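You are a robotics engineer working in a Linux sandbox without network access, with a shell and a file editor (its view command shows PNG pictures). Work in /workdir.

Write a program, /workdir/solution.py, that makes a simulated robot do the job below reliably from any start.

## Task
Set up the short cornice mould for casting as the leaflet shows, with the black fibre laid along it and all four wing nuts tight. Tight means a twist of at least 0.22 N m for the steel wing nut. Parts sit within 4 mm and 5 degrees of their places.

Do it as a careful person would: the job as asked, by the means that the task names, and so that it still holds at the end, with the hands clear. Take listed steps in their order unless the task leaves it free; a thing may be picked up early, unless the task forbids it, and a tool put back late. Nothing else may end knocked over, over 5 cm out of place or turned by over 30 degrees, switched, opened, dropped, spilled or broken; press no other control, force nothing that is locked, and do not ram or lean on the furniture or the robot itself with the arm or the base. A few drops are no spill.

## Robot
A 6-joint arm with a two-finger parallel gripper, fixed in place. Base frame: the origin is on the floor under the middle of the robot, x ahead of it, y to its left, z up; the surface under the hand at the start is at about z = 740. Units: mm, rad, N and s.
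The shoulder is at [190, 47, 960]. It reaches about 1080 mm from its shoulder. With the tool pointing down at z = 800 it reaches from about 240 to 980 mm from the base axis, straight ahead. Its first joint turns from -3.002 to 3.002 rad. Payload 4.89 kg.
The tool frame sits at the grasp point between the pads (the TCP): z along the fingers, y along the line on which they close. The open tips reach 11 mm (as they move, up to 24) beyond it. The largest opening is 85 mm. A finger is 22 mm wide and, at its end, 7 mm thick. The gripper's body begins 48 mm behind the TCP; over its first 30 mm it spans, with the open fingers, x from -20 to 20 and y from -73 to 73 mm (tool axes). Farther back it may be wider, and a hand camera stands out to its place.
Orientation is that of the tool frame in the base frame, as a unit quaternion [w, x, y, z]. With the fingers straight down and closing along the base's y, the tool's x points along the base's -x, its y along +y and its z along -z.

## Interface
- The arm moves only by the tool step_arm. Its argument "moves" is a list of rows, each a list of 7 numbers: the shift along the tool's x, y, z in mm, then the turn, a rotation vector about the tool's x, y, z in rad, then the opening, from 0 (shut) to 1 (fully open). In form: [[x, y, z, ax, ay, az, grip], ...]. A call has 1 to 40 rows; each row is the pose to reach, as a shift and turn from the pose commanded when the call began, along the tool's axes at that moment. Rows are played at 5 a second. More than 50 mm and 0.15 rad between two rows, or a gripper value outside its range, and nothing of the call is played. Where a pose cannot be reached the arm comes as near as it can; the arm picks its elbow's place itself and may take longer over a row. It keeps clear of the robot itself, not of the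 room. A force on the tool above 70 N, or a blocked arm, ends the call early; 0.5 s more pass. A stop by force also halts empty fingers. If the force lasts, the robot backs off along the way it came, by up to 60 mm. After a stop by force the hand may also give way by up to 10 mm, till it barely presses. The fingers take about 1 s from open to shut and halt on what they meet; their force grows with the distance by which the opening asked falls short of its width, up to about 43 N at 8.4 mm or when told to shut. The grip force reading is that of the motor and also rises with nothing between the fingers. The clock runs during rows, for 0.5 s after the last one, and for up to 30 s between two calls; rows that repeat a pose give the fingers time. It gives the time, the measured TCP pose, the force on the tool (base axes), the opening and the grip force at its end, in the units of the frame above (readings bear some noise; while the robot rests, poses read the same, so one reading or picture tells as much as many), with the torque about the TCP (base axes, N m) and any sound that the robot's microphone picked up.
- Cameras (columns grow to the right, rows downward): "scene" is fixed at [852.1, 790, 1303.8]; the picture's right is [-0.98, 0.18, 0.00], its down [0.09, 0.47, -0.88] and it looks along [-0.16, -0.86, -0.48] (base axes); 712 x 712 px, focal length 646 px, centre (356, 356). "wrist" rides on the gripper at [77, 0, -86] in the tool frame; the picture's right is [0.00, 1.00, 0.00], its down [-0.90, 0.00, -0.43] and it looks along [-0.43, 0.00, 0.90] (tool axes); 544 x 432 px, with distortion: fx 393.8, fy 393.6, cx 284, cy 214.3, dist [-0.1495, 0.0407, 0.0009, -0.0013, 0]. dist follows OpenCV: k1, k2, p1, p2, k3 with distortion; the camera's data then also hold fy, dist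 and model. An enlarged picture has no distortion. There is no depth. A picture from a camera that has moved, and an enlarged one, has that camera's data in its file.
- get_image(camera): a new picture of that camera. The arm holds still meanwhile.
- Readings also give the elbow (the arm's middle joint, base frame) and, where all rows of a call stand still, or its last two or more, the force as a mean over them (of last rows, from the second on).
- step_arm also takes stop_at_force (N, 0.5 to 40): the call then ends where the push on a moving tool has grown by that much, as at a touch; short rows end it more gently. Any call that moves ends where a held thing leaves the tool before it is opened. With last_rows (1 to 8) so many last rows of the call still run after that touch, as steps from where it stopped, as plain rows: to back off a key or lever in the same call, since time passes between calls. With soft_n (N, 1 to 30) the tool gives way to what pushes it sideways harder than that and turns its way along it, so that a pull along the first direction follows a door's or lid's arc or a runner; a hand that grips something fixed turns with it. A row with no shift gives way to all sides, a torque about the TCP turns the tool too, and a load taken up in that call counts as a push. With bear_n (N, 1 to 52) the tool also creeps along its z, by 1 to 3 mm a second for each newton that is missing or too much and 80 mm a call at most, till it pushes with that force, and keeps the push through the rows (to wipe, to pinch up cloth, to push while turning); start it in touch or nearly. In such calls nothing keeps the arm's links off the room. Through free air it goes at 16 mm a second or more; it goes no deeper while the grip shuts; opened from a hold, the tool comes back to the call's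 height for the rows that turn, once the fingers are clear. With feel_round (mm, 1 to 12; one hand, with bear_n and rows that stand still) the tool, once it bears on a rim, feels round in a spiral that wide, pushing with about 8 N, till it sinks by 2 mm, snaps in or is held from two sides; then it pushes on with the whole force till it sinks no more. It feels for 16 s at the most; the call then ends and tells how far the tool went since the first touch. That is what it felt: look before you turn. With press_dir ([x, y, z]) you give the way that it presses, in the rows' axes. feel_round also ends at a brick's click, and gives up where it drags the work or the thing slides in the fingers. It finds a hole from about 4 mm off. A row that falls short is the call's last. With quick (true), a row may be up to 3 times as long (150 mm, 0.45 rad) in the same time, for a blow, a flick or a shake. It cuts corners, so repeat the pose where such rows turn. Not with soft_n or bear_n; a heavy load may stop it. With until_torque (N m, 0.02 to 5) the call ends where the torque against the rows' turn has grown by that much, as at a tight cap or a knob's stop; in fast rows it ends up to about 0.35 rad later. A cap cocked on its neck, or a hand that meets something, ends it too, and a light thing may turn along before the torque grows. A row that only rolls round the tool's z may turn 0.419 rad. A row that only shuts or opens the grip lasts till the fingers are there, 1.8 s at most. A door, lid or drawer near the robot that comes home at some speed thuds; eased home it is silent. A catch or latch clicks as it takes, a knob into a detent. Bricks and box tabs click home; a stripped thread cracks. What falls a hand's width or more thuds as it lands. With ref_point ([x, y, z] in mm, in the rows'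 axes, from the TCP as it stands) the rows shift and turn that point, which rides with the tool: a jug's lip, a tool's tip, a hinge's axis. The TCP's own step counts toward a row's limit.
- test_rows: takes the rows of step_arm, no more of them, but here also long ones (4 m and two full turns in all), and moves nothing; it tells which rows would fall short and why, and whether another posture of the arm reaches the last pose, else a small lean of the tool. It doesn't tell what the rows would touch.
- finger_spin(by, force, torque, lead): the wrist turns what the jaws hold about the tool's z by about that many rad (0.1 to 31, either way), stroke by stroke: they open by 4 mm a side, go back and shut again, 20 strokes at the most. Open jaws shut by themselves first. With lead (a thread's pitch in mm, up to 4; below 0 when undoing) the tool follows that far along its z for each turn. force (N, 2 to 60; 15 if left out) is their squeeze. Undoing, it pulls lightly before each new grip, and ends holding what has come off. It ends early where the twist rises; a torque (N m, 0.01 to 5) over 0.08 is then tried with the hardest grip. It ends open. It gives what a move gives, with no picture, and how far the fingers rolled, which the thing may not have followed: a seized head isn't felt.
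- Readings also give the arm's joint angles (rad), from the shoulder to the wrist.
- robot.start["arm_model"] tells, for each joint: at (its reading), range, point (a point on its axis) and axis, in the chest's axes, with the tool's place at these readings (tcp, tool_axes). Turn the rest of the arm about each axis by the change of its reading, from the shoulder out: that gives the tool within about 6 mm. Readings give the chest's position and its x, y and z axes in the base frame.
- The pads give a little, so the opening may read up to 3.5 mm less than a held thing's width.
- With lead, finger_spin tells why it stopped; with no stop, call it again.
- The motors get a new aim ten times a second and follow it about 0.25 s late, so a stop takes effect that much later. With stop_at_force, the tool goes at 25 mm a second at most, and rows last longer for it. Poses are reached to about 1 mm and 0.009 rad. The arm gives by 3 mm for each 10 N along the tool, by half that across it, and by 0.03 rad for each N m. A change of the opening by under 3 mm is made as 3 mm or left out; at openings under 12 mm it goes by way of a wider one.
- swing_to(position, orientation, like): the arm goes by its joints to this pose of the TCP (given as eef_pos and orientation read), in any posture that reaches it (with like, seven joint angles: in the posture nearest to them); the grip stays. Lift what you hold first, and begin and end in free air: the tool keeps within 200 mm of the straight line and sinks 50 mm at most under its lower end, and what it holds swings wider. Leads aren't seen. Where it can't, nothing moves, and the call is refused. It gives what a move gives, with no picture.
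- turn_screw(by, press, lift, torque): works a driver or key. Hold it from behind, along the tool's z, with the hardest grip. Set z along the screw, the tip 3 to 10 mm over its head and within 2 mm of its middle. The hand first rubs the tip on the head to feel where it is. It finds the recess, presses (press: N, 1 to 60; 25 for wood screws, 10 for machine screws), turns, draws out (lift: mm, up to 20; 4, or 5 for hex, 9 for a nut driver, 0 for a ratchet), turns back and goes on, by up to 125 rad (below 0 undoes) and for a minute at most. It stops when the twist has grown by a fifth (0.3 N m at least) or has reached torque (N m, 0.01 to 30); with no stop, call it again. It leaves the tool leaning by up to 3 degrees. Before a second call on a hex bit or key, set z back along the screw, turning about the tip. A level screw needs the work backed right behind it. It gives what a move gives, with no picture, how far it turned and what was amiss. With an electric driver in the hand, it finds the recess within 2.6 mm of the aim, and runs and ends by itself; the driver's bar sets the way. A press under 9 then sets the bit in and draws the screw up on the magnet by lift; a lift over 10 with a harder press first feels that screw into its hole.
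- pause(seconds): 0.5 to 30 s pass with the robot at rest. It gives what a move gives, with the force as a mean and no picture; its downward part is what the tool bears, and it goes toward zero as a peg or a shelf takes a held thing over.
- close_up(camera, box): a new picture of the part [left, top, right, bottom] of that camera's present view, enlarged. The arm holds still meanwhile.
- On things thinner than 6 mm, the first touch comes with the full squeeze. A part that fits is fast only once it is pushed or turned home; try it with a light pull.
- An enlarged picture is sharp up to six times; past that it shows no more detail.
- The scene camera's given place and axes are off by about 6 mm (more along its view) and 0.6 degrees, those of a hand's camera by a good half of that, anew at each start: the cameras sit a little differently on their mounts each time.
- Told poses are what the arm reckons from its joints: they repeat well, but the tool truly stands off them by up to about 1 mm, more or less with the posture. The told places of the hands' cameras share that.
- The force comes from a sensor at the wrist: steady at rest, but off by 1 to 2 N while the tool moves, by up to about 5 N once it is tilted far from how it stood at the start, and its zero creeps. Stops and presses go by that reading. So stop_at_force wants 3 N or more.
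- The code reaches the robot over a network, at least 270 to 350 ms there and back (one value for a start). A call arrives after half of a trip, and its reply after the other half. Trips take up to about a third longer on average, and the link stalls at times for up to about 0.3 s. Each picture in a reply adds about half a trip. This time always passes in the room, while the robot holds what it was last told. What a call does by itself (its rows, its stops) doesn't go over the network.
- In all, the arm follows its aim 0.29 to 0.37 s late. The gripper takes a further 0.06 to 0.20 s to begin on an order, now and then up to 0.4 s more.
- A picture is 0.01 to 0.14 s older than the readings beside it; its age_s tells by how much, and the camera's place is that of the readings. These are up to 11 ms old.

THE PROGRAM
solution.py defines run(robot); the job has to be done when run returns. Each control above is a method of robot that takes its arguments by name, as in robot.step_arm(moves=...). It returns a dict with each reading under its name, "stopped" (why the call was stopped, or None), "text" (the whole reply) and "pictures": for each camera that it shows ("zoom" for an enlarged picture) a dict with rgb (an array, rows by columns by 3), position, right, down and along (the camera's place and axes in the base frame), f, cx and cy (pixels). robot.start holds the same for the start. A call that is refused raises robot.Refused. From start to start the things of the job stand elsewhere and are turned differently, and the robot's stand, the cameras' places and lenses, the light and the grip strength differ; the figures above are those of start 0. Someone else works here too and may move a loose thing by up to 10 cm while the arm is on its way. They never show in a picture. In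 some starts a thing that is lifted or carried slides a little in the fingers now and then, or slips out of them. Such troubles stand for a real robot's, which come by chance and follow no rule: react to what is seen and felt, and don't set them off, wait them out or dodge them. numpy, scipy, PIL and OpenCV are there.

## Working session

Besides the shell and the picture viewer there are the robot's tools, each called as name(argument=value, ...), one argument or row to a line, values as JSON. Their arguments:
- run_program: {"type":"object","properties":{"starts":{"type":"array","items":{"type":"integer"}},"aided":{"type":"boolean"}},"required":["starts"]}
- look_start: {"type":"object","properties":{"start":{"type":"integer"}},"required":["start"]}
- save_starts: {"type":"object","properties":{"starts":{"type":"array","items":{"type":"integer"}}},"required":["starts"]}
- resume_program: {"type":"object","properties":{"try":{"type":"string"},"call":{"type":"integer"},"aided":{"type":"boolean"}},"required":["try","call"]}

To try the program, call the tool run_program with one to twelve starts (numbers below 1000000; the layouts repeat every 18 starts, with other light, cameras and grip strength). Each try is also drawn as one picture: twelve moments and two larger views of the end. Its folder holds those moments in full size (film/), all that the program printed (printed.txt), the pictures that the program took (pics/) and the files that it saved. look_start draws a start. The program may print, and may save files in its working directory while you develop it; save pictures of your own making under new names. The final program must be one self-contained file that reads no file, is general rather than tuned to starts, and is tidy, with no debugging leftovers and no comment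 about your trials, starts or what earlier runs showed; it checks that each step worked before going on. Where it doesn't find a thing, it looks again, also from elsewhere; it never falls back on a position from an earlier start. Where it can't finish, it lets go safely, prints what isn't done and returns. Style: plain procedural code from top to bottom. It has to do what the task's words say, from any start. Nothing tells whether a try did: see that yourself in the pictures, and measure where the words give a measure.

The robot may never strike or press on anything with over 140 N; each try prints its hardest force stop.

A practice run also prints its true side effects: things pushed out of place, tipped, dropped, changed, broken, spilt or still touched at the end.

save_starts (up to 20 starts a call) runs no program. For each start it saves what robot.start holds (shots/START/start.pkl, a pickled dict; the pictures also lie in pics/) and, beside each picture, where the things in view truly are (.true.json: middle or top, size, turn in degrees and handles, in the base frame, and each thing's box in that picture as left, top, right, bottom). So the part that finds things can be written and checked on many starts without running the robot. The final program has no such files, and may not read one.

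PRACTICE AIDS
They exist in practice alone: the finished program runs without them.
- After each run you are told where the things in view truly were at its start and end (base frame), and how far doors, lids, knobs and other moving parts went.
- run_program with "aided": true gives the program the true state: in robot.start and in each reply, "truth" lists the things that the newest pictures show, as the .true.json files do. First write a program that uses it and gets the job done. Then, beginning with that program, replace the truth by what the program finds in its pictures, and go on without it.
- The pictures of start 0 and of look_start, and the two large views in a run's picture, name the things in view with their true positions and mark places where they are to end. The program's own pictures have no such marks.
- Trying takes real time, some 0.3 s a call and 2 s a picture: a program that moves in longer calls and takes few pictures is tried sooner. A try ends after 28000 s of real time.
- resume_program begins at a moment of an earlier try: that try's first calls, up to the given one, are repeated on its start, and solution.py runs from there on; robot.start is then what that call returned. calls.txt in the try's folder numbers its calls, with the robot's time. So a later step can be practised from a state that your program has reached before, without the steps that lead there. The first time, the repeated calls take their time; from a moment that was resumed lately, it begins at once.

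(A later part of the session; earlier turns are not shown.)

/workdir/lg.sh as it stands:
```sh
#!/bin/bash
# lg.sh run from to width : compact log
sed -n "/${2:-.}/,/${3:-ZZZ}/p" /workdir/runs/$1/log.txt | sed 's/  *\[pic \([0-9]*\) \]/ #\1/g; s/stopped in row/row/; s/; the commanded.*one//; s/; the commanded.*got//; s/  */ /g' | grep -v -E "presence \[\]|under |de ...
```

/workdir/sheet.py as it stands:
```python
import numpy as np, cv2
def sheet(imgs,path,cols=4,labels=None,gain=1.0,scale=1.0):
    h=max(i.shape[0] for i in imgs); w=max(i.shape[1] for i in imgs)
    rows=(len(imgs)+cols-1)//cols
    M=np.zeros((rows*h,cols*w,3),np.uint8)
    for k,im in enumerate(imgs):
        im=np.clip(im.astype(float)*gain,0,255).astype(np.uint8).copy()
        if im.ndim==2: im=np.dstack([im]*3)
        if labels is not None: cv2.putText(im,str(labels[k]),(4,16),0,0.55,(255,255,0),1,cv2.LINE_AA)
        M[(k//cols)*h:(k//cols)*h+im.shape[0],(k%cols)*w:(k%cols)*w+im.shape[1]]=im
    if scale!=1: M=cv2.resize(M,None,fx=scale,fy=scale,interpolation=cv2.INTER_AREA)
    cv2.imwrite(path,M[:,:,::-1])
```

run_program(
  starts=[90,95,97,99,108,113,115,117,103,98,91,100],
)

```text
start 90: the program ran to its end; ended at 1661 s after 872 calls; force stops 0; side effects: none; picture: runs/035_start90/film.png
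truly, at the start (base frame, mm): green side rule middle [578.0, -10.0, 767.0], turned 46.0 degrees; red end stop middle [740.0, 8.0, 764.0], turned -44.0 degrees; pine lath middle [534.0, -322.0, 750.0], turned -48.0 degrees; blue bridge middle [937.0, -19.0, 755.0], turned -145.0 degrees; green side rule middle [612.0, -62.0, 767.0], turned -136.0 degrees; red end stop middle [773.0, 132.0, 764.0], turned 50.0 degrees; pine lath middle [474.0, -331.0, 750.0], turned -42.0 degrees; blue bridge middle [987.0, 34.0, 755.0], turned -132.0 degrees; fibre wad middle [972.0, 219.0, 749.0], turned 163.0 degrees; fibre wad middle [1112.0, -5.0, 749.0], turned 122.0 degrees; brass pin middle [549.0, -464.0, 763.0], turned 54.0 degrees; brass pin middle [681.0, -515.0, 763.0], turned -123.0 degrees; brass pin middle [422.0, -153.0, 763.0], turned -71.0 degrees; brass pin middle [746.0, -354.0, 763.0], turned 59.0 degrees; steel wing nut middle [359.0, -333.0, 748.0], turned 60.0 degrees; steel wing nut middle [266.0, -521.0, 748.0], turned 18.0 degrees
truly, at the end (base frame, mm): green side rule middle [788.0, -222.0, 785.0], turned -135.0 degrees; red end stop middle [625.0, -282.0, 782.0], turned -134.0 degrees; pine lath middle [706.0, -141.0, 804.0], turned 46.0 degrees; blue bridge middle [769.0, -134.0, 815.0], turned 46.0 degrees; green side rule middle [682.0, -117.0, 785.0], turned 45.0 degrees; red end stop middle [846.0, -58.0, 782.0], turned -134.0 degrees; pine lath middle [764.0, -198.0, 804.0], turned 45.0 degrees; blue bridge middle [700.0, -205.0, 815.0], turned -134.0 degrees; fibre wad middle [807.0, -99.0, 799.0], turned -136.0 degrees; fibre wad middle [664.0, -239.0, 799.0], turned -135.0 degrees; fibre wad middle [736.0, -169.0, 799.0], turned -136.0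 degrees; brass pin middle [686.0, -191.0, 820.0], turned -19.0 degrees; brass pin middle [714.0, -219.0, 820.0], turned -136.0 degrees; brass pin middle [783.0, -147.0, 820.0], turned -29.0 degrees; brass pin middle [755.0, -120.0, 820.0], turned 130.0 degrees; steel wing nut middle [712.0, -299.0, 809.0], turned -39.0 degrees

The mould is set up.

start 95: the program ran to its end; ended at 2082 s after 1058 calls; force stops 0; side effects: none; picture: runs/035_start95/film.png
truly, at the start (base frame, mm): green side rule middle [400.0, 480.0, 767.0], turned 136.0 degrees; red end stop middle [536.0, 867.0, 764.0], turned -120.0 degrees; pine lath middle [699.0, 417.0, 750.0], turned 49.0 degrees; blue bridge middle [398.0, 822.0, 755.0], turned -45.0 degrees; green side rule middle [471.0, 492.0, 767.0], turned -48.0 degrees; red end stop middle [293.0, 716.0, 764.0], turned -173.0 degrees; pine lath middle [728.0, 382.0, 750.0], turned 45.0 degrees; blue bridge middle [399.0, 903.0, 755.0], turned -42.0 degrees; fibre wad middle [177.0, 779.0, 749.0], turned -2.0 degrees; fibre wad middle [106.0, 892.0, 749.0], turned -118.0 degrees; fibre wad middle [289.0, 922.0, 749.0], turned 2.0 degrees; brass pin middle [545.0, 333.0, 763.0], turned -38.0 degrees; brass pin middle [755.0, 298.0, 763.0], turned 170.0 degrees; brass pin middle [787.0, 259.0, 763.0], turned 35.0 degrees; brass pin middle [721.0, 624.0, 763.0], turned -171.0 degrees; steel wing nut middle [756.0, 242.0, 748.0], turned -42.0 degrees
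truly, at the end (base frame, mm): green side rule middle [611.0, 682.0, 785.0], turned -45.0 degrees; red end stop middle [669.0, 518.0, 782.0], turned -45.0 degrees; pine lath middle [530.0, 600.0, 804.0], turned -45.0 degrees; blue bridge middle [522.0, 664.0, 815.0], turned 135.0 degrees; green side rule middle [506.0, 576.0, 785.0], turned 135.0 degrees; red end stop middle [449.0, 741.0, 782.0], turned 135.0 degrees; pine lath middle [587.0, 658.0, 804.0], turned -45.0 degrees; blue bridge middle [594.0, 594.0, 815.0], turned -45.0 degrees; fibre wad middle [488.0, 699.0, 799.0], turned -45.0 degrees; fibre wad middle [630.0, 558.0, 799.0], turned -46.0 degrees; fibre wad middle [558.0, 629.0, 799.0], turned -45.0 degrees; brass pin middle [507.0, 650.0, 820.0], turned 91.0 degrees; brass pin middle [608.0, 608.0, 820.0], turned -60.0 degrees; brass pin middle [535.0, 678.0, 820.0], turned 137.0 degrees; brass pin middle [580.0, 580.0, 820.0], turned 167.0 degrees; steel wing nut middle [430.0, 653.0, 809.0], turned 57.0 degrees

The mould is set up.

start 97: the program ran to its end; ended at 1593 s after 861 calls; force stops 0; side effects: none; picture: runs/035_start97/film.png
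truly, at the start (base frame, mm): green side rule middle [589.0, -93.0, 767.0], turned 44.0 degrees; red end stop middle [799.0, 14.0, 764.0], turned -132.0 degrees; pine lath middle [505.0, -367.0, 750.0], turned -49.0 degrees; blue bridge middle [998.0, -154.0, 755.0], turned -139.0 degrees; green side rule middle [621.0, -147.0, 767.0], turned -135.0 degrees; red end stop middle [863.0, 98.0, 764.0], turned 117.0 degrees; pine lath middle [488.0, -410.0, 750.0], turned -45.0 degrees; blue bridge middle [1089.0, -87.0, 755.0], turned 15.0 degrees; fibre wad middle [829.0, 192.0, 749.0], turned 145.0 degrees; fibre wad middle [1030.0, 136.0, 749.0], turned -12.0 degrees; fibre wad middle [983.0, -17.0, 749.0], turned -131.0 degrees; brass pin middle [300.0, -467.0, 763.0], turned 66.0 degrees; brass pin middle [706.0, -549.0, 763.0], turned -176.0 degrees; brass pin middle [575.0, -599.0, 763.0], turned 4.0 degrees; brass pin middle [407.0, -434.0, 763.0], turned 51.0 degrees; steel wing nut middle [318.0, -412.0, 748.0], turned -45.0 degrees
truly, at the end (base frame, mm): green side rule middle [789.0, -293.0, 785.0], turned -135.0 degrees; red end stop middle [845.0, -128.0, 782.0], turned -134.0 degrees; pine lath middle [705.0, -211.0, 804.0], turned 45.0 degrees; blue bridge middle [770.0, -205.0, 815.0], turned 46.0 degrees; green side rule middle [682.0, -188.0, 785.0], turned 45.0 degrees; red end stop middle [624.0, -351.0, 782.0], turned -135.0 degrees; pine lath middle [764.0, -268.0, 804.0], turned 45.0 degrees; blue bridge middle [700.0, -275.0, 815.0], turned 45.0 degrees; fibre wad middle [805.0, -170.0, 799.0], turned -136.0 degrees; fibre wad middle [664.0, -311.0, 799.0], turned -136.0 degrees; fibre wad middle [735.0, -240.0, 799.0], turned -135.0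 degrees; brass pin middle [784.0, -219.0, 820.0], turned 145.0 degrees; brass pin middle [686.0, -260.0, 820.0], turned 141.0 degrees; brass pin middle [714.0, -289.0, 820.0], turned -11.0 degrees; brass pin middle [756.0, -191.0, 820.0], turned 100.0 degrees; steel wing nut middle [712.0, -369.0, 809.0], turned -40.0 degrees

The mould is set up.

start 99: the program ran to its end; ended at 1717 s after 904 calls; force stops 0; side effects: none; picture: runs/035_start99/film.png
truly, at the start (base frame, mm): green side rule middle [287.0, 458.0, 767.0], turned 137.0 degrees; red end stop middle [303.0, 863.0, 764.0], turned -33.0 degrees; pine lath middle [586.0, 369.0, 750.0], turned 46.0 degrees; blue bridge middle [292.0, 787.0, 755.0], turned -45.0 degrees; green side rule middle [327.0, 520.0, 767.0], turned -45.0 degrees; red end stop middle [128.0, 683.0, 764.0], turned 11.0 degrees; pine lath middle [629.0, 328.0, 750.0], turned 43.0 degrees; blue bridge middle [291.0, 739.0, 755.0], turned -46.0 degrees; fibre wad middle [-1.0, 789.0, 749.0], turned 27.0 degrees; fibre wad middle [149.0, 910.0, 749.0], turned -61.0 degrees; fibre wad middle [279.0, 985.0, 749.0], turned -106.0 degrees; brass pin middle [733.0, 374.0, 770.0], turned -127.0 degrees; brass pin middle [842.0, 526.0, 763.0], turned -80.0 degrees; brass pin middle [754.0, 605.0, 763.0], turned -175.0 degrees; brass pin middle [864.0, 477.0, 763.0], turned 80.0 degrees; steel wing nut middle [772.0, 234.0, 748.0], turned -32.0 degrees
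truly, at the end (base frame, mm): green side rule middle [505.0, 647.0, 785.0], turned -45.0 degrees; red end stop middle [564.0, 484.0, 782.0], turned -45.0 degrees; pine lath middle [482.0, 624.0, 804.0], turned -45.0 degrees; blue bridge middle [418.0, 630.0, 815.0], turned -45.0 degrees; green side rule middle [400.0, 541.0, 785.0], turned 135.0 degrees; red end stop middle [342.0, 705.0, 782.0], turned -45.0 degrees; pine lath middle [425.0, 565.0, 804.0], turned -45.0 degrees; blue bridge middle [488.0, 558.0, 815.0], turned -45.0 degrees; fibre wad middle [382.0, 665.0, 799.0], turned -45.0 degrees; fibre wad middle [451.0, 595.0, 799.0], turned -44.0 degrees; fibre wad middle [522.0, 525.0, 799.0], turned -44.0 degrees; brass pin middle [502.0, 572.0, 820.0], turned -51.0 degrees; brass pin middle [404.0, 616.0, 820.0], turned -41.0 degrees; brass pin middle [475.0, 544.0, 820.0], turned 147.0 degrees; brass pin middle [433.0, 644.0, 820.0], turned 126.0 degrees; steel wing nut middle [582.0, 570.0, 809.0], turned 38.0 degrees
LOST nut 0.0 [ 382.7 -170.8  101.4]
LOST lath 0.0 [311.2 -63.3  67.6]
The mould is set up.

start 108: the program ran to its end; ended at 1278 s after 642 calls; force stops 0; side effects: cast wad2 is still touched; picture: runs/035_start108/film.png
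truly, at the start (base frame, mm): green side rule middle [578.0, -10.0, 767.0], turned 46.0 degrees; red end stop middle [740.0, 8.0, 764.0], turned -44.0 degrees; pine lath middle [534.0, -322.0, 750.0], turned -48.0 degrees; blue bridge middle [937.0, -19.0, 755.0], turned -145.0 degrees; green side rule middle [612.0, -62.0, 767.0], turned -136.0 degrees; red end stop middle [773.0, 132.0, 764.0], turned 50.0 degrees; pine lath middle [474.0, -331.0, 750.0], turned -42.0 degrees; blue bridge middle [987.0, 34.0, 755.0], turned -132.0 degrees; fibre wad middle [862.0, 157.0, 749.0], turned 118.0 degrees; fibre wad middle [972.0, 219.0, 749.0], turned 163.0 degrees; fibre wad middle [1112.0, -5.0, 749.0], turned 122.0 degrees; brass pin middle [549.0, -464.0, 763.0], turned 54.0 degrees; brass pin middle [681.0, -515.0, 763.0], turned -123.0 degrees; brass pin middle [422.0, -153.0, 763.0], turned -71.0 degrees; brass pin middle [746.0, -354.0, 763.0], turned 59.0 degrees; steel wing nut middle [359.0, -333.0, 748.0], turned 60.0 degrees
truly, at the end (base frame, mm): green side rule middle [788.0, -222.0, 785.0], turned -135.0 degrees; red end stop middle [625.0, -281.0, 782.0], turned -136.0 degrees; pine lath middle [534.0, -322.0, 750.0], turned -48.0 degrees; blue bridge middle [937.0, -19.0, 755.0], turned -145.0 degrees; green side rule middle [683.0, -116.0, 785.0], turned 45.0 degrees; red end stop middle [847.0, -58.0, 782.0], turned -136.0 degrees; pine lath middle [474.0, -331.0, 750.0], turned -42.0 degrees; blue bridge middle [987.0, 34.0, 755.0], turned -131.0 degrees; fibre wad middle [862.0, 157.0, 749.0], turned 118.0 degrees; fibre wad middle [972.0, 219.0, 749.0], turned 163.0 degrees; fibre wad middle [813.0, -94.0, 802.0], turned -134.0 degrees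; brass pin middle [549.0, -464.0, 763.0], turned 54.0 degrees; brass pin middle [681.0, -515.0, 763.0], turned -123.0 degrees; brass pin middle [422.0, -153.0, 763.0], turned -71.0 degrees; steel wing nut middle [759.0, -41.0, 809.0], turned -6.0 degrees; steel wing nut middle [712.0, -299.0, 809.0], turned -38.0 degrees
LOST wad 26.9 [-170.6  214.   216.3]

start 113: the program ran to its end; ended at 1829 s after 930 calls; force stops 0; side effects: none; picture: runs/035_start113/film.png
truly, at the start (base frame, mm): green side rule middle [400.0, 480.0, 767.0], turned 136.0 degrees; red end stop middle [536.0, 867.0, 764.0], turned -120.0 degrees; pine lath middle [699.0, 418.0, 750.0], turned 49.0 degrees; blue bridge middle [398.0, 823.0, 755.0], turned -45.0 degrees; green side rule middle [471.0, 492.0, 767.0], turned -48.0 degrees; red end stop middle [293.0, 716.0, 764.0], turned -173.0 degrees; pine lath middle [728.0, 382.0, 750.0], turned 45.0 degrees; blue bridge middle [398.0, 903.0, 755.0], turned -42.0 degrees; fibre wad middle [177.0, 780.0, 749.0], turned -2.0 degrees; fibre wad middle [105.0, 892.0, 749.0], turned -118.0 degrees; fibre wad middle [288.0, 922.0, 749.0], turned 2.0 degrees; brass pin middle [544.0, 333.0, 763.0], turned -38.0 degrees; brass pin middle [755.0, 298.0, 763.0], turned 170.0 degrees; brass pin middle [787.0, 259.0, 763.0], turned 35.0 degrees; brass pin middle [720.0, 625.0, 763.0], turned -171.0 degrees; steel wing nut middle [755.0, 243.0, 748.0], turned -42.0 degrees
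truly, at the end (base frame, mm): green side rule middle [611.0, 683.0, 785.0], turned -45.0 degrees; red end stop middle [668.0, 517.0, 782.0], turned -45.0 degrees; pine lath middle [528.0, 601.0, 804.0], turned 135.0 degrees; blue bridge middle [522.0, 664.0, 815.0], turned -45.0 degrees; green side rule middle [506.0, 576.0, 785.0], turned 135.0 degrees; red end stop middle [448.0, 741.0, 782.0], turned 135.0 degrees; pine lath middle [585.0, 659.0, 804.0], turned 135.0 degrees; blue bridge middle [594.0, 595.0, 815.0], turned -44.0 degrees; fibre wad middle [487.0, 700.0, 799.0], turned -45.0 degrees; fibre wad middle [629.0, 558.0, 799.0], turned -46.0 degrees; fibre wad middle [558.0, 630.0, 799.0], turned -45.0 degrees; brass pin middle [536.0, 678.0, 820.0], turned 89.0 degrees; brass pin middle [607.0, 609.0, 820.0], turned -56.0 degrees; brass pin middle [507.0, 650.0, 820.0], turned 167.0 degrees; brass pin middle [579.0, 580.0, 820.0], turned -163.0 degrees; steel wing nut middle [429.0, 653.0, 809.0], turned 56.0 degrees

The mould is set up.

start 115: the program ran to its end; ended at 1663 s after 855 calls; force stops 0; side effects: none; picture: runs/035_start115/film.png
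truly, at the start (base frame, mm): green side rule middle [589.0, -93.0, 767.0], turned 44.0 degrees; red end stop middle [799.0, 14.0, 764.0], turned -132.0 degrees; pine lath middle [505.0, -367.0, 750.0], turned -49.0 degrees; blue bridge middle [998.0, -154.0, 755.0], turned -139.0 degrees; green side rule middle [621.0, -147.0, 767.0], turned -135.0 degrees; red end stop middle [863.0, 98.0, 764.0], turned 117.0 degrees; pine lath middle [488.0, -410.0, 750.0], turned -45.0 degrees; blue bridge middle [1089.0, -86.0, 755.0], turned 15.0 degrees; fibre wad middle [829.0, 192.0, 749.0], turned 145.0 degrees; fibre wad middle [1030.0, 136.0, 749.0], turned -12.0 degrees; fibre wad middle [983.0, -17.0, 749.0], turned -131.0 degrees; brass pin middle [300.0, -467.0, 763.0], turned 66.0 degrees; brass pin middle [706.0, -549.0, 763.0], turned -176.0 degrees; brass pin middle [575.0, -598.0, 763.0], turned 4.0 degrees; brass pin middle [407.0, -434.0, 763.0], turned 51.0 degrees; steel wing nut middle [318.0, -412.0, 748.0], turned -45.0 degrees
truly, at the end (base frame, mm): green side rule middle [788.0, -293.0, 785.0], turned -135.0 degrees; red end stop middle [846.0, -129.0, 782.0], turned -135.0 degrees; pine lath middle [707.0, -210.0, 804.0], turned 45.0 degrees; blue bridge middle [770.0, -204.0, 815.0], turned -134.0 degrees; green side rule middle [682.0, -187.0, 785.0], turned 45.0 degrees; red end stop middle [622.0, -350.0, 782.0], turned -135.0 degrees; pine lath middle [763.0, -268.0, 804.0], turned -135.0 degrees; blue bridge middle [699.0, -275.0, 815.0], turned -135.0 degrees; fibre wad middle [806.0, -170.0, 799.0], turned -136.0 degrees; fibre wad middle [665.0, -311.0, 799.0], turned -136.0 degrees; fibre wad middle [737.0, -240.0, 799.0], turned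 -135.0 degrees; brass pin middle [756.0, -190.0, 820.0], turned 170.0 degrees; brass pin middle [684.0, -261.0, 820.0], turned 110.0 degrees; brass pin middle [712.0, -289.0, 820.0], turned 164.0 degrees; brass pin middle [785.0, -217.0, 820.0], turned 64.0 degrees; steel wing nut middle [712.0, -369.0, 809.0], turned -41.0 degrees

The mould is set up.

start 117: the program ran to its end; ended at 1719 s after 852 calls; force stops 0; side effects: none; picture: runs/035_start117/film.png
truly, at the start (base frame, mm): green side rule middle [287.0, 458.0, 767.0], turned 137.0 degrees; red end stop middle [303.0, 863.0, 764.0], turned -33.0 degrees; pine lath middle [586.0, 369.0, 750.0], turned 46.0 degrees; blue bridge middle [292.0, 787.0, 755.0], turned -45.0 degrees; green side rule middle [327.0, 520.0, 767.0], turned -45.0 degrees; red end stop middle [128.0, 683.0, 764.0], turned 11.0 degrees; pine lath middle [629.0, 328.0, 750.0], turned 43.0 degrees; blue bridge middle [291.0, 739.0, 755.0], turned -46.0 degrees; fibre wad middle [-1.0, 789.0, 749.0], turned 27.0 degrees; fibre wad middle [149.0, 910.0, 749.0], turned -61.0 degrees; fibre wad middle [279.0, 985.0, 749.0], turned -106.0 degrees; brass pin middle [733.0, 374.0, 770.0], turned -127.0 degrees; brass pin middle [842.0, 526.0, 763.0], turned -80.0 degrees; brass pin middle [754.0, 605.0, 763.0], turned -175.0 degrees; brass pin middle [864.0, 477.0, 763.0], turned 80.0 degrees; steel wing nut middle [772.0, 234.0, 748.0], turned -32.0 degrees
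truly, at the end (base frame, mm): green side rule middle [505.0, 647.0, 785.0], turned -45.0 degrees; red end stop middle [563.0, 483.0, 782.0], turned -45.0 degrees; pine lath middle [483.0, 623.0, 804.0], turned -45.0 degrees; blue bridge middle [416.0, 630.0, 815.0], turned -45.0 degrees; green side rule middle [401.0, 541.0, 785.0], turned 135.0 degrees; red end stop middle [343.0, 706.0, 782.0], turned 135.0 degrees; pine lath middle [424.0, 565.0, 804.0], turned 135.0 degrees; blue bridge middle [489.0, 559.0, 815.0], turned -45.0 degrees; fibre wad middle [382.0, 663.0, 799.0], turned -45.0 degrees; fibre wad middle [453.0, 594.0, 799.0], turned -45.0 degrees; fibre wad middle [522.0, 526.0, 799.0], turned -44.0 degrees; brass pin middle [503.0, 573.0, 820.0], turned -49.0 degrees; brass pin middle [430.0, 644.0, 820.0], turned -120.0 degrees; brass pin middle [475.0, 545.0, 820.0], turned 85.0 degrees; brass pin middle [403.0, 615.0, 820.0], turned 123.0 degrees; steel wing nut middle [582.0, 570.0, 809.0], turned 38.0 degrees

The mould is set up.

start 103: the program ran to its end; ended at 1610 s after 739 calls; force stops 0; side effects: none; picture: runs/035_start103/film.png
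truly, at the start (base frame, mm): green side rule middle [319.0, 481.0, 767.0], turned 131.0 degrees; red end stop middle [68.0, 793.0, 764.0], turned 6.0 degrees; pine lath middle [629.0, 424.0, 750.0], turned 45.0 degrees; blue bridge middle [397.0, 808.0, 757.0], turned -64.0 degrees; green side rule middle [389.0, 529.0, 767.0], turned -43.0 degrees; red end stop middle [241.0, 719.0, 764.0], turned 122.0 degrees; pine lath middle [653.0, 400.0, 750.0], turned 45.0 degrees; blue bridge middle [320.0, 915.0, 755.0], turned 77.0 degrees; fibre wad middle [162.0, 729.0, 749.0], turned -127.0 degrees; fibre wad middle [232.0, 841.0, 749.0], turned -130.0 degrees; fibre wad middle [135.0, 879.0, 749.0], turned 140.0 degrees; brass pin middle [653.0, 618.0, 763.0], turned 142.0 degrees; brass pin middle [712.0, 263.0, 763.0], turned 4.0 degrees; brass pin middle [879.0, 540.0, 763.0], turned 35.0 degrees; brass pin middle [763.0, 270.0, 763.0], turned -160.0 degrees; steel wing nut middle [605.0, 217.0, 748.0], turned -9.0 degrees
truly, at the end (base frame, mm): green side rule middle [541.0, 681.0, 785.0], turned -45.0 degrees; red end stop middle [68.0, 793.0, 764.0], turned 6.0 degrees; pine lath middle [629.0, 424.0, 750.0], turned 45.0 degrees; blue bridge middle [763.0, 170.0, 755.0], turned -60.0 degrees; green side rule middle [435.0, 577.0, 785.0], turned 135.0 degrees; red end stop middle [241.0, 719.0, 764.0], turned 122.0 degrees; pine lath middle [653.0, 400.0, 750.0], turned 45.0 degrees; blue bridge middle [320.0, 915.0, 755.0], turned 77.0 degrees; fibre wad middle [162.0, 729.0, 749.0], turned -127.0 degrees; fibre wad middle [232.0, 841.0, 749.0], turned -130.0 degrees; fibre wad middle [135.0, 879.0, 749.0], turned 140.0 degrees; brass pin middle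 [712.0, 263.0, 763.0], turned 4.0 degrees; brass pin middle [879.0, 540.0, 763.0], turned 35.0 degrees; brass pin middle [763.0, 270.0, 763.0], turned -160.0 degrees; steel wing nut middle [474.0, 697.0, 794.0], turned -127.0 degrees; steel wing nut middle [359.0, 653.0, 809.0], turned 64.0 degrees
LOST nut 0.0 [-70.5  41.1  77.5]
FAILED near right wing nut
Not done: near right wing nut, left end stop, right end stop, left fibre wad, middle fibre wad, right fibre wad, far lat

start 98: the program ran to its end; ended at 1840 s after 954 calls; force stops 0; side effects: none; picture: runs/035_start98/film.png
truly, at the start (base frame, mm): green side rule middle [502.0, -153.0, 767.0], turned 46.0 degrees; red end stop middle [726.0, 21.0, 764.0], turned 124.0 degrees; pine lath middle [430.0, -437.0, 750.0], turned -42.0 degrees; blue bridge middle [801.0, -88.0, 755.0], turned -143.0 degrees; green side rule middle [592.0, -195.0, 767.0], turned -136.0 degrees; red end stop middle [804.0, 192.0, 764.0], turned -46.0 degrees; pine lath middle [417.0, -481.0, 750.0], turned -45.0 degrees; blue bridge middle [861.0, 60.0, 755.0], turned -40.0 degrees; fibre wad middle [856.0, 158.0, 749.0], turned -154.0 degrees; fibre wad middle [1045.0, -167.0, 749.0], turned -108.0 degrees; fibre wad middle [1077.0, -42.0, 749.0], turned -53.0 degrees; brass pin middle [426.0, -552.0, 763.0], turned 9.0 degrees; brass pin middle [505.0, -738.0, 770.0], turned -81.0 degrees; brass pin middle [696.0, -518.0, 763.0], turned 171.0 degrees; brass pin middle [352.0, -564.0, 763.0], turned 62.0 degrees; steel wing nut middle [319.0, -613.0, 748.0], turned 3.0 degrees
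truly, at the end (base frame, mm): green side rule middle [717.0, -365.0, 785.0], turned -135.0 degrees; red end stop middle [553.0, -421.0, 782.0], turned 45.0 degrees; pine lath middle [635.0, -281.0, 804.0], turned 45.0 degrees; blue bridge middle [629.0, -348.0, 815.0], turned -135.0 degrees; green side rule middle [611.0, -258.0, 785.0], turned 45.0 degrees; red end stop middle [776.0, -200.0, 782.0], turned 45.0 degrees; pine lath middle [692.0, -341.0, 804.0], turned -135.0 degrees; blue bridge middle [699.0, -276.0, 815.0], turned 45.0 degrees; fibre wad middle [594.0, -382.0, 799.0], turned -136.0 degrees; fibre wad middle [664.0, -312.0, 799.0], turned -135.0 degrees; fibre wad middle [736.0, -240.0, 799.0], turned -135.0 degrees; brass pin middle [685.0, -262.0, 820.0], turned 140.0 degrees; brass pin middle [615.0, -335.0, 820.0], turned -18.0 degrees; brass pin middle [643.0, -362.0, 820.0], turned 70.0 degrees; brass pin middle [713.0, -290.0, 820.0], turned 71.0 degrees; steel wing nut middle [794.0, -287.0, 809.0], turned -27.0 degrees
LOST wad 27.2 [-374.1  198.4   66.4]
The mould is set up.

start 91: the program ran to its end; ended at 1932 s after 990 calls; force stops 0; side effects: none; picture: runs/035_start91/film.png
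truly, at the start (base frame, mm): green side rule middle [284.0, 514.0, 767.0], turned 131.0 degrees; red end stop middle [142.0, 709.0, 764.0], turned -39.0 degrees; pine lath middle [654.0, 405.0, 750.0], turned 35.0 degrees; blue bridge middle [360.0, 863.0, 755.0], turned -45.0 degrees; green side rule middle [329.0, 598.0, 767.0], turned -44.0 degrees; red end stop middle [465.0, 823.0, 764.0], turned -120.0 degrees; pine lath middle [628.0, 466.0, 750.0], turned -134.0 degrees; blue bridge middle [308.0, 859.0, 755.0], turned -44.0 degrees; fibre wad middle [78.0, 896.0, 749.0], turned 43.0 degrees; fibre wad middle [276.0, 926.0, 749.0], turned 153.0 degrees; fibre wad middle [167.0, 842.0, 749.0], turned 163.0 degrees; brass pin middle [909.0, 590.0, 763.0], turned -111.0 degrees; brass pin middle [689.0, 167.0, 763.0], turned 45.0 degrees; brass pin middle [662.0, 214.0, 763.0], turned 64.0 degrees; brass pin middle [750.0, 408.0, 763.0], turned 172.0 degrees; steel wing nut middle [674.0, 297.0, 748.0], turned -134.0 degrees
truly, at the end (base frame, mm): green side rule middle [541.0, 682.0, 785.0], turned -45.0 degrees; red end stop middle [377.0, 741.0, 782.0], turned 134.0 degrees; pine lath middle [518.0, 660.0, 804.0], turned -45.0 degrees; blue bridge middle [524.0, 594.0, 815.0], turned -45.0 degrees; green side rule middle [434.0, 577.0, 785.0], turned 135.0 degrees; red end stop middle [600.0, 520.0, 782.0], turned 135.0 degrees; pine lath middle [460.0, 601.0, 804.0], turned -45.0 degrees; blue bridge middle [452.0, 665.0, 815.0], turned -45.0 degrees; fibre wad middle [416.0, 702.0, 799.0], turned -46.0 degrees; fibre wad middle [557.0, 560.0, 799.0], turned -45.0 degrees; fibre wad middle [490.0, 630.0, 799.0], turned -46.0 degrees; brass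 pin middle [467.0, 679.0, 820.0], turned -92.0 degrees; brass pin middle [538.0, 608.0, 820.0], turned -180.0 degrees; brass pin middle [438.0, 650.0, 820.0], turned -158.0 degrees; brass pin middle [511.0, 580.0, 820.0], turned -51.0 degrees; steel wing nut middle [617.0, 606.0, 809.0], turned -142.0 degrees
LOST nut 0.0 [ 569.2 -137.6   69.5]
LOST nut 0.0 [350.8 -82.9 100.7]
The mould is set up.

start 100: the program ran to its end; ended at 1652 s after 865 calls; force stops 0; side effects: none; picture: runs/035_start100/film.png
truly, at the start (base frame, mm): green side rule middle [321.0, 418.0, 767.0], turned 134.0 degrees; red end stop middle [37.0, 835.0, 764.0], turned 130.0 degrees; pine lath middle [634.0, 358.0, 750.0], turned 43.0 degrees; blue bridge middle [335.0, 755.0, 755.0], turned -51.0 degrees; green side rule middle [402.0, 439.0, 767.0], turned -48.0 degrees; red end stop middle [199.0, 635.0, 764.0], turned -28.0 degrees; pine lath middle [636.0, 302.0, 750.0], turned 44.0 degrees; blue bridge middle [299.0, 813.0, 755.0], turned -46.0 degrees; fibre wad middle [92.0, 728.0, 749.0], turned 135.0 degrees; fibre wad middle [165.0, 785.0, 749.0], turned 123.0 degrees; fibre wad middle [214.0, 898.0, 749.0], turned -35.0 degrees; brass pin middle [723.0, 324.0, 763.0], turned 50.0 degrees; brass pin middle [937.0, 380.0, 763.0], turned 21.0 degrees; brass pin middle [655.0, 433.0, 757.0], turned -144.0 degrees; brass pin middle [850.0, 422.0, 763.0], turned 157.0 degrees; steel wing nut middle [668.0, 77.0, 748.0], turned 125.0 degrees
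truly, at the end (base frame, mm): green side rule middle [541.0, 612.0, 785.0], turned -45.0 degrees; red end stop middle [376.0, 669.0, 782.0], turned 135.0 degrees; pine lath middle [459.0, 529.0, 804.0], turned 135.0 degrees; blue bridge middle [523.0, 523.0, 815.0], turned -45.0 degrees; green side rule middle [435.0, 505.0, 785.0], turned 135.0 degrees; red end stop middle [600.0, 448.0, 782.0], turned -44.0 degrees; pine lath middle [515.0, 589.0, 804.0], turned 135.0 degrees; blue bridge middle [453.0, 594.0, 815.0], turned 136.0 degrees; fibre wad middle [559.0, 488.0, 799.0], turned -46.0 degrees; fibre wad middle [418.0, 629.0, 799.0], turned -46.0 degrees; fibre wad middle [487.0, 558.0, 799.0], turned -45.0 degrees; brass pin middle [438.0, 579.0, 820.0], turned 121.0 degrees; brass pin middle [537.0, 537.0, 820.0], turned 65.0 degrees; brass pin middle [509.0, 509.0, 820.0], turned -96.0 degrees; brass pin middle [466.0, 608.0, 820.0], turned -157.0 degrees; steel wing nut middle [512.0, 430.0, 809.0], turned 32.0 degrees

The mould is set up.
```

```bash
cd /workdir && tail -60 runs/035_start108/log.txt | sed 's/  *\[pic \([0-9]*\) \]/ #\1/g; s/  */ /g' | cut -c1-170; echo ------; ./lg.sh 035_start103 'near_right_wing' ZZZ 170 | head -70
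```

```text
 #615 in hand stop 1.0 [-0.6 0. -0. ] [ 0.7 3.8 -1.3] w 12.1
 #617 in hand stop 0.99 [ 0.1 0. -0.1] [-0.3 -1.7 -0.8] w 12.1
 under rule 0.86 [-0. 0. 0.]
 under rule 0.0 [0. 0. 0.]
 aligned [-0.3 -0.2 48.7] [ 3.5 -2. -1.7]
 lower 4.0 [ 0. -0.1 4. ] [-0.6 0.4 -0.7] [-0. -0.1 0. ] False
 #621 #623 inspect right end stop 1.0 [ 0.2 0.5 -0.3] [-0.2 -0. -0.5]
== left_fibre_wad call 623 t=1246 cpu=35
 pick wad cost 2.4 at [-326.8 154.4 -17.4] open 60 lean 0.0 G [-1.2 0. 27.6] [-0.5 0. -0.9]
 #625 presence []
 #626 refit wad 0.86 [-0.8 0.2 0.1] [ 0.1 0.1 15.6]
 down True [-0.7 0.6 0.5] [-0.9 -1.7 -0.5]
 shut 32.8 11.3 [-1. -1.9 0.9]
 #632 in hand wad 0.74 [-4.2 0.5 -0.6] [ 1.6 -24.5 47.9] w 32.8
 SLID wad 632 0.74 [ 3.7 -2.1 -0.6] [ 1.6 -24.5 47.9]
 in hand wad 0.76 [-0.2 -0. 0.2] [-0.2 13.2 11.8] w 32.8
 depth error 4.055172744562952
 #635 in hand wad 0.77 [ 0.1 -0.1 0.3] [-0.3 25.1 1.7] w 32.5
 #637 in hand wad 0.81 [ 8.3 -1. 4.4] [ 5.2 -3.8 -21.1] w 32.5
 SLID wad 637 0.81 [-6.6 -5.2 4.4] [ 5.2 -3.8 -21.1]
 #639 in hand wad 0.83 [ 0.1 -0. -1.1] [ 0.6 -34.4 -4.1] w 32.5
 #641 in hand wad 0.86 [-4.6 0.7 -3.2] [ 16.2 433.4 134.5] w 32.5
 SLID wad 641 0.86 [ 3.7 2.7 -3.1] [ 16.2 433.4 134.5]
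Traceback (most recent call last):
 File "solution.py", line 2310, in run
 try: _run(Proxy(robot))
 ~~~~^^^^^^^^^^^^^^
 File "solution.py", line 2252, in run
 build(cell, places)
 ~~~~~^^^^^^^^^^^^^^
 File "solution.py", line 2241, in build
 place.done = fasten(cell, place) if place.kind == "nut" else fill(cell, place)
 ~~~~^^^^^^^^^^^^^
 File "solution.py", line 2011, in fill
 if not insert(cell, place) and cell.held:
 ~~~~~~^^^^^^^^^^^^^
 File "solution.py", line 1947, in insert
 if not align(cell, place, entry + 7):
 ~~~~~^^^^^^^^^^^^^^^^^^^^^^^^
 File "solution.py", line 1921, in align
 trim(cell, moved(seat(cell, place), height * EZ) @ cell.grasp, inverse(cell.grasp)[:3, 3])
 ~~~~^^^^^^^^^^^^^^^^^^^^^^^^^^^^^^^^^^^^^^^^^^^^^^^^^^^^^^^^^^^^^^^^^^^^^^^^^^^^^^^^^^^^^^
 File "solution.py", line 477, in trim
 play(cell, [frame(cell.aim[:3, 3] + offset, turn(twist) @ cell.aim[:3, :3])] * 3)
 ~~~~^^^^^^^^^^^^^^^^^^^^^^^^^^^^^^^^^^^^^^^^^^^^^^^^^^^^^^^^^^^^^^^^^^^^^^^^^^^^^
 File "solution.py", line 2298, in play
 return _play(cell,poses,opening,**options)
 File "solution.py", line 434, in play
 note(cell, cell.robot.step_arm(moves=rows, **options))
 ~~~~~~~~~~~~~~~~~~~^^^^^^^^^^^^^^^^^^^^^^^
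 File "solution.py", line 2267, in call
 s.n+=1; r=f(**k); s.t=r.get('time_s',s.t)
 ~^^^^^
Refused: row 1 steps farther than a row can; nothing moved

------
== near_right_wing_nut call 626 t=1314 cpu=81
 look again nut
 drift 0.6 17
 #628 #630 #632 suspect [-105.6 -267.9 -13.4] 0.38
 #634 #636 #638 recognise nut [(0.58, 0.4), (0.6, 0.4), (0.43, 0.3), (0.56, 0.37), (0.43, 0.32), (0.38, 0.26), (0.38, 0.26), (0.39, 0.27), (0.34, 0.22), (0.34, 0.28), (0.
 seen 0.4 [-130.8 -275.4 -9.6] up [-0.71, 0.55, 0.45] yaw 36
 suspect [-291.2 34.7 -1.7] 0.24
 #640 #642 #644 #646 #648 #650 suspect [-64.8 33.8 22.7] 0.93
 #652 #654 #656 recognise nut [(0.84, 0.38), (0.81, 0.35), (0.87, 0.43), (0.88, 0.43), (0.84, 0.39), (0.87, 0.41), (0.82, 0.37), (0.85, 0.4), (0.91, 0.46), (0.87, 0.43), 
 seen 0.48 [-47.8 38.7 32.1] up [-0.75, -0.66, -0.08] yaw 110
 #658 #660 #662 #664 #666 #668 #670 #672 #674 #676 suspect [-659.9 -257.3 6.5] 0.55
 #678 #680 #682 recognise nut [(0.44, 0.31), (0.44, 0.28), (0.5, 0.33), (0.41, 0.26), (0.42, 0.29), (0.42, 0.26), (0.4, 0.29), (0.48, 0.33), (0.41, 0.3), (0.4, 0.26), (0.
 seen 0.33 [-666.4 -238. -0.3] up [0.24, -0.64, -0.73] yaw -104
 suspect [-655.2 256.2 -12.2] 0.54
 recognise nut [(0.27, 0.0), (0.26, 0.0), (0.26, 0.0), (0.26, 0.0), (0.26, 0.0), (0.26, 0.0), (0.26, 0.0), (0.26, 0.0), (0.26, 0.0), (0.25, 0.0), (0.25, 0.0), (0.25, 0.0)
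 seen 0.0 [-654.9 244.8 2. ] up [-0.43, -0.59, -0.69] yaw 56
 suspect [-645.8 69.9 -3.6] 0.52
 #684 #686 #688 recognise nut [(0.42, 0.33), (0.45, 0.33), (0.41, 0.31), (0.44, 0.28), (0.33, 0.37), (0.45, 0.3), (0.47, 0.29), (0.5, 0.33), (0.42, 0.33), (0.33, 0.19), (
 seen 0.33 [-640.1 89.3 7.1] up [0.77, 0.44, -0.46] yaw -24
 suspect [-563.5 -6.3 5.2] 0.49
 #690 #692 #694 recognise nut [(0.27, 0.04), (0.29, 0.07), (0.27, 0.04), (0.26, 0.05), (0.35, 0.14), (0.28, 0.05), (0.35, 0.13), (0.27, 0.04), (0.33, 0.12), (0.39, 0.18),
 seen 0.18 [-563.5 -14. -8.5] up [0.81, 0.45, 0.37] yaw -65
 #696 #698 #700 #702 #704 #706 #708 #710 #712 #714 suspect [-352.5 61.1 3.2] 0.79
 #716 #718 #720 recognise nut [(0.75, 0.41), (0.72, 0.42), (0.76, 0.42), (0.71, 0.42), (0.89, 0.54), (0.7, 0.39), (0.7, 0.42), (0.65, 0.4), (0.8, 0.45), (0.83, 0.54), (0.
 seen 0.54 [-352.5 53.1 7. ] up [0.99, 0.08, 0.12] yaw -101
 suspect [530.5 -80.7 -0.3] 0.72
 #722 #724 #726 recognise nut [(0.43, 0.31), (0.79, 0.43), (0.35, 0.21), (0.62, 0.38), (0.77, 0.42), (0.76, 0.43), (0.45, 0.25), (0.79, 0.5), (0.84, 0.5), (0.74, 0.4), (0
 seen 0.5 [541.8 -88.9 8. ] up [-0.98, 0.07, -0.2] yaw -28
 suspect [-265.1 132.6 3.9] 0.71
 #728 #730 #732 recognise nut [(0.75, 0.5), (0.73, 0.48), (0.71, 0.47), (0.84, 0.55), (0.69, 0.41), (0.6, 0.31), (0.65, 0.35), (0.7, 0.41), (0.74, 0.47), (0.58, 0.35), (0
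 seen 0.55 [-266.6 128.6 5.3] up [0.96, -0.29, -0.0] yaw -137
 suspect [ 510.9 -201.5 5.9] 0.69
 #734 #736 #738 recognise nut [(0.64, 0.36), (0.62, 0.37), (0.72, 0.39), (0.71, 0.39), (0.74, 0.43), (0.71, 0.4), (0.77, 0.44), (0.5, 0.24), (0.63, 0.41), (0.65, 0.36), (
 seen 0.44 [ 511. -204.6 6.8] up [0.95, -0.22, -0.21] yaw 107
FAILED near right wing nut
Not done: near right wing nut, left end stop, right end stop, left fibre wad, middle fibre wad, right fibre wad, far lath, near lath, left bridge, right bridge, far left 
```

```bash
cd /workdir && cat v1.py v2.py t13.py && ./lg.sh 035_start103 'near_left_wing' 'near_right_wing' 170 | cut -c1-150 | head -60; ls runs/035_start103/*.pkl; python3 v2.py 3,1.3,0.9 035_start103:652,654,656 035_start108:637,639,641
```

```text
import sys,cv2,glob
from sheet import sheet
def picfile(run,call):
    calls=[int(l.split()[0]) for l in open(f'runs/{run}/calls.txt') if 'close_up' in l]
    files=sorted(glob.glob(f'runs/{run}/pics/*_zoom.png'),key=lambda f:int(f.split('/')[-1].split('_')[0]))
    return files[calls.index(int(call))-len(calls)]
if __name__=='__main__':
    run=sys.argv[1]; ids=sys.argv[2].split(','); cols=int(sys.argv[3]) if len(sys.argv)>3 else 3
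    sheet([cv2.imread(picfile(run,i))[:,:,::-1] for i in ids],'/tmp/v.png',cols,ids,float(sys.argv[4]) if len(sys.argv)>4 else 1.6,float(sys.argv[5]) if len(sys.argv)>5 else 0.8)
import cv2,sys
from v1 import picfile
from sheet import sheet
L=[(a.split(':')[0],int(i)) for a in sys.argv[2:] for i in a.split(':')[1].split(',')]
cols,gain,scale=[float(x) for x in sys.argv[1].split(',')]
sheet([cv2.imread(picfile(r,i))[:,:,::-1] for r,i in L],'/tmp/v.png',int(cols),[f'{r[4:]} {i}' for r,i in L],gain,scale)
from dev import *
from v1 import picfile
g=load('k'); globals().update({k:v for k,v in g.items() if not k.startswith('__')})
np.set_printoptions(suppress=True, precision=2, linewidth=250)
def state(run,tag):
    return pickle.load(open(sorted(glob.glob(f'runs/{run}/state_*{tag}*.pkl'))[-1],'rb'))
def getview(run,call,cell):
    f=picfile(run,call); j=json.load(open(f.replace('.png','.json'))); j['rgb']=cv2.imread(f)[:,:,::-1]
    v=as_view(j,camera_frame(j)@cell.correction); v['tool']=camera_frame(j)@inverse(cell.mount); return v
if __name__=='__main__':
    ims=[]
    for run,calls,tag in (('028_start2',(155,),'left_fibre'),('026_start2',(556,558,580,582),'left_fibre')):
        cell,places,n=state(run,tag)
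        for c in calls:
            v=getview(run,c,cell)
            for sx in (-1,1):
              for sy in (-1,1):
                gr=chart(cell.bed.pose@shift(sx*158,sy*68,42),(14,14),0.1); u,d=project(v,gr.points)
                if not in_picture(v,u).all(): continue
                im=np.clip(sample(v['rgb'],u)*1.7,0,255).astype(np.uint8)
                for y in (60,65,67,):
                    r=int(140+(sy*y-sy*68)*10); im[r,::6]=(0,255,255)
                for x in (151,165):
                    r=int(140+(sx*x-sx*158)*10); im[::6,r]=(0,255,255)
                ims.append(im)
    sheet(ims,'/tmp/v.png',4)
== near_left_wing_nut call 497 t=1050 cpu=80
 pick nut cost 3.2 at [ 444.7 -171.2 -10.5] open 57 lean 0.0 G [-0. 16.3 15.1] [ 0. -1. -0.]
 drift 0.5 16
 drift 2.7 5
 #500 refit nut 0.97 [-0.3 0.3 1.1] [ 0.1 13.6 -0. ]
 down True [-0.1 0.5 -0.5] [ 0.3 -0.6 0.1]
 shut 40.7 32.4 [ 0.3 -0.5 0.2]
 #506 in hand nut 0.92 [-0.2 1.4 -0.6] [17.6 1.9 -1.4] w 40.7
 in hand nut 0.92 [-0.2 0.4 -0.1] [20.8 2.1 -1.5] w 40.7
 #509 in hand nut 0.93 [-0.2 0.3 -0. ] [24.1 2.1 -1.6] w 40.7
 #511 in hand nut 0.96 [-0. 0.4 -0.2] [ 5.8 2. -0.9] w 40.7
 #513 in hand nut 0.94 [-0. 0.1 -0. ] [ 1.7 1.7 -0.5] w 40.7
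 lower 0.3 [-0.4 0.7 0.1] [-1.1 -0.2 0.7] [-0. 0. 0.1] False
 pick nut cost 2.7 at [ 0.4 -75.6 42. ] open 53 lean 0.0 G [ 0. 0. 29.5] [ 0. 0. -1.]
 #519 refit nut 0.97 [-0.1 0.8 0.5] [ 0.2 0.1 21.8]
 down True [ 0. -0.3 -0.4] [ 0.6 0.2 -0.3]
 shut 40.7 32.4 [ 0.5 0. -0. ]
 #523 in hand nut 0.99 [-0.1 0.3 1.5] [-10.4 -0.6 0.1] w 40.7
 in hand nut 0.99 [-0.1 -0.4 0.5] [-11. -0.8 0.1] w 40.7
 #526 in hand nut 0.98 [-0.1 -0.5 0.3] [-8.4 -1.2 0.1] w 40.7
 #528 in hand nut 1.0 [-0. 0.1 0.1] [-2.2 0.1 0.4] w 40.7
 #530 in hand nut 0.99 [-0. -0.1 -0. ] [-1.7 0.1 0.1] w 40.7
 nut over [ 0.1 -0. 6.3] j6 -2.8
 lower -4 [-0.2 0.5 1.2] [ 1.4 1.7 -1.2] [0. 0.1 0. ] True
 pressed 1.1737253009306414 [1.2 2.2 3.5]
 turned [-0.1 0.6 0.2] [1.4 1.7 3.8] [0.1 0. 0. ]
 pull 0.1735915368935821 [1.8 2.1 1.8]
 pull 0.1735915368935821 [ 2.2 2.6 -0.3]
 pull 0.1739404176445305 [ 2.4 3.1 -2.4]
 not caught None
 #546 in hand nut 0.99 [-0. 1.2 -0.7] [47. 1.6 2.3] w 40.7
 nut over [-0.4 0.3 5.8] j6 -2.805
 lower -4 [-0.4 0.9 0.6] [ 0.8 -0.6 -0.1] [0.1 0.1 0. ] True
 pressed 0.6256428256226627 [ 1.8 -1.7 2.3]
 turned [-0.3 0.8 -0.6] [ 2.3 -1.5 2.5] [-0. 0. 0.1]
 pull -0.5744367169321549 [ 3.1 -0.5 -1.4]
 pull -0.5744367169321549 [ 3.5 0. -3.6]
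 hub 15.2 j6 -1.91 tips 3.9 [ 1.4 2.7 -0.6] [0.1 0.1 0. ]
 stroke 4.71 z 4.0 twist 0.0 0.05 [ 4.1 0.9 -0.1]
 hub 15.2 j6 -0.35 tips 3.2 [ 0.8 -0.3 -0.2] [-0. 0. 0.]
 stroke 3.14 z 3.3 twist 0.0 0.03 [-0.1 5.5 -0.7]
 hub 14.4 j6 -0.35 tips 3.2 [ 0.6 -0.2 -0.5] [-0. 0.1 0. ]
 stroke 3.15 z 2.7 twist 0.0 0.02 [ 3.5 10.3 -0.5]
 hub 14.1 j6 -0.34 tips 4.1 [ 2.1 -0.8 -0.6] [-0. 0.1 0. ]
 stroke 3.14 z 2.1 twist 0.0 0.05 [ 7.1 11.5 -0.5]
 hub 14.1 j6 -0.35 tips 3.5 [ 0.3 -0. -0.2] [-0.1 0.1 0. ]
 stroke 3.15 z 1.5 twist 0.0 0.06 [ 3.8 10. -0.2]
 hub 14.1 j6 -0.34 tips 3.8 [ 0.8 -0.1 -0.2] [-0. 0.1 0. ]
 stroke 3.15 z 0.8 twist 0.0 0.03 [ 1.9 7.1 -0.5]
 hub 14.1 j6 -0.34 tips 3.1 [ 0.3 0. -0.3] [-0.1 0.1 0. ]
 stroke 3.14 z 0.2 twist 0.0 0.02 [ 2.9 9.8 -0.4]
 hub 14.1 j6 -0.34 tips 3.4 [ 2. -0.7 -0.4] [0. 0. 0.]
 tighten 0.34 0.14 14.4
 tighten 0.38 0.2 14.4
 tighten 0.45 0.25 14.4
 stroke 0.58 z 0.1 twist 0.45 0.45 [ 0.7 -0.5 -0.3]
 #626 see nut 0.95 [0.4 0.2 1.4] [ -0. 0. 420.9]
== near_right_wing_nut call 626 t=1314 cpu=81
runs/035_start103/state_0066_far_side_rule.pkl
runs/035_start103/state_0091_near_side_rule.pkl
runs/035_start103/state_0115_far_left_wing_nut.pkl
runs/035_start103/state_0387_far_right_wing_nut.pkl
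runs/035_start103/state_0497_near_left_wing_nut.pkl
runs/035_start103/state_0626_near_right_wing_nut.pkl
```

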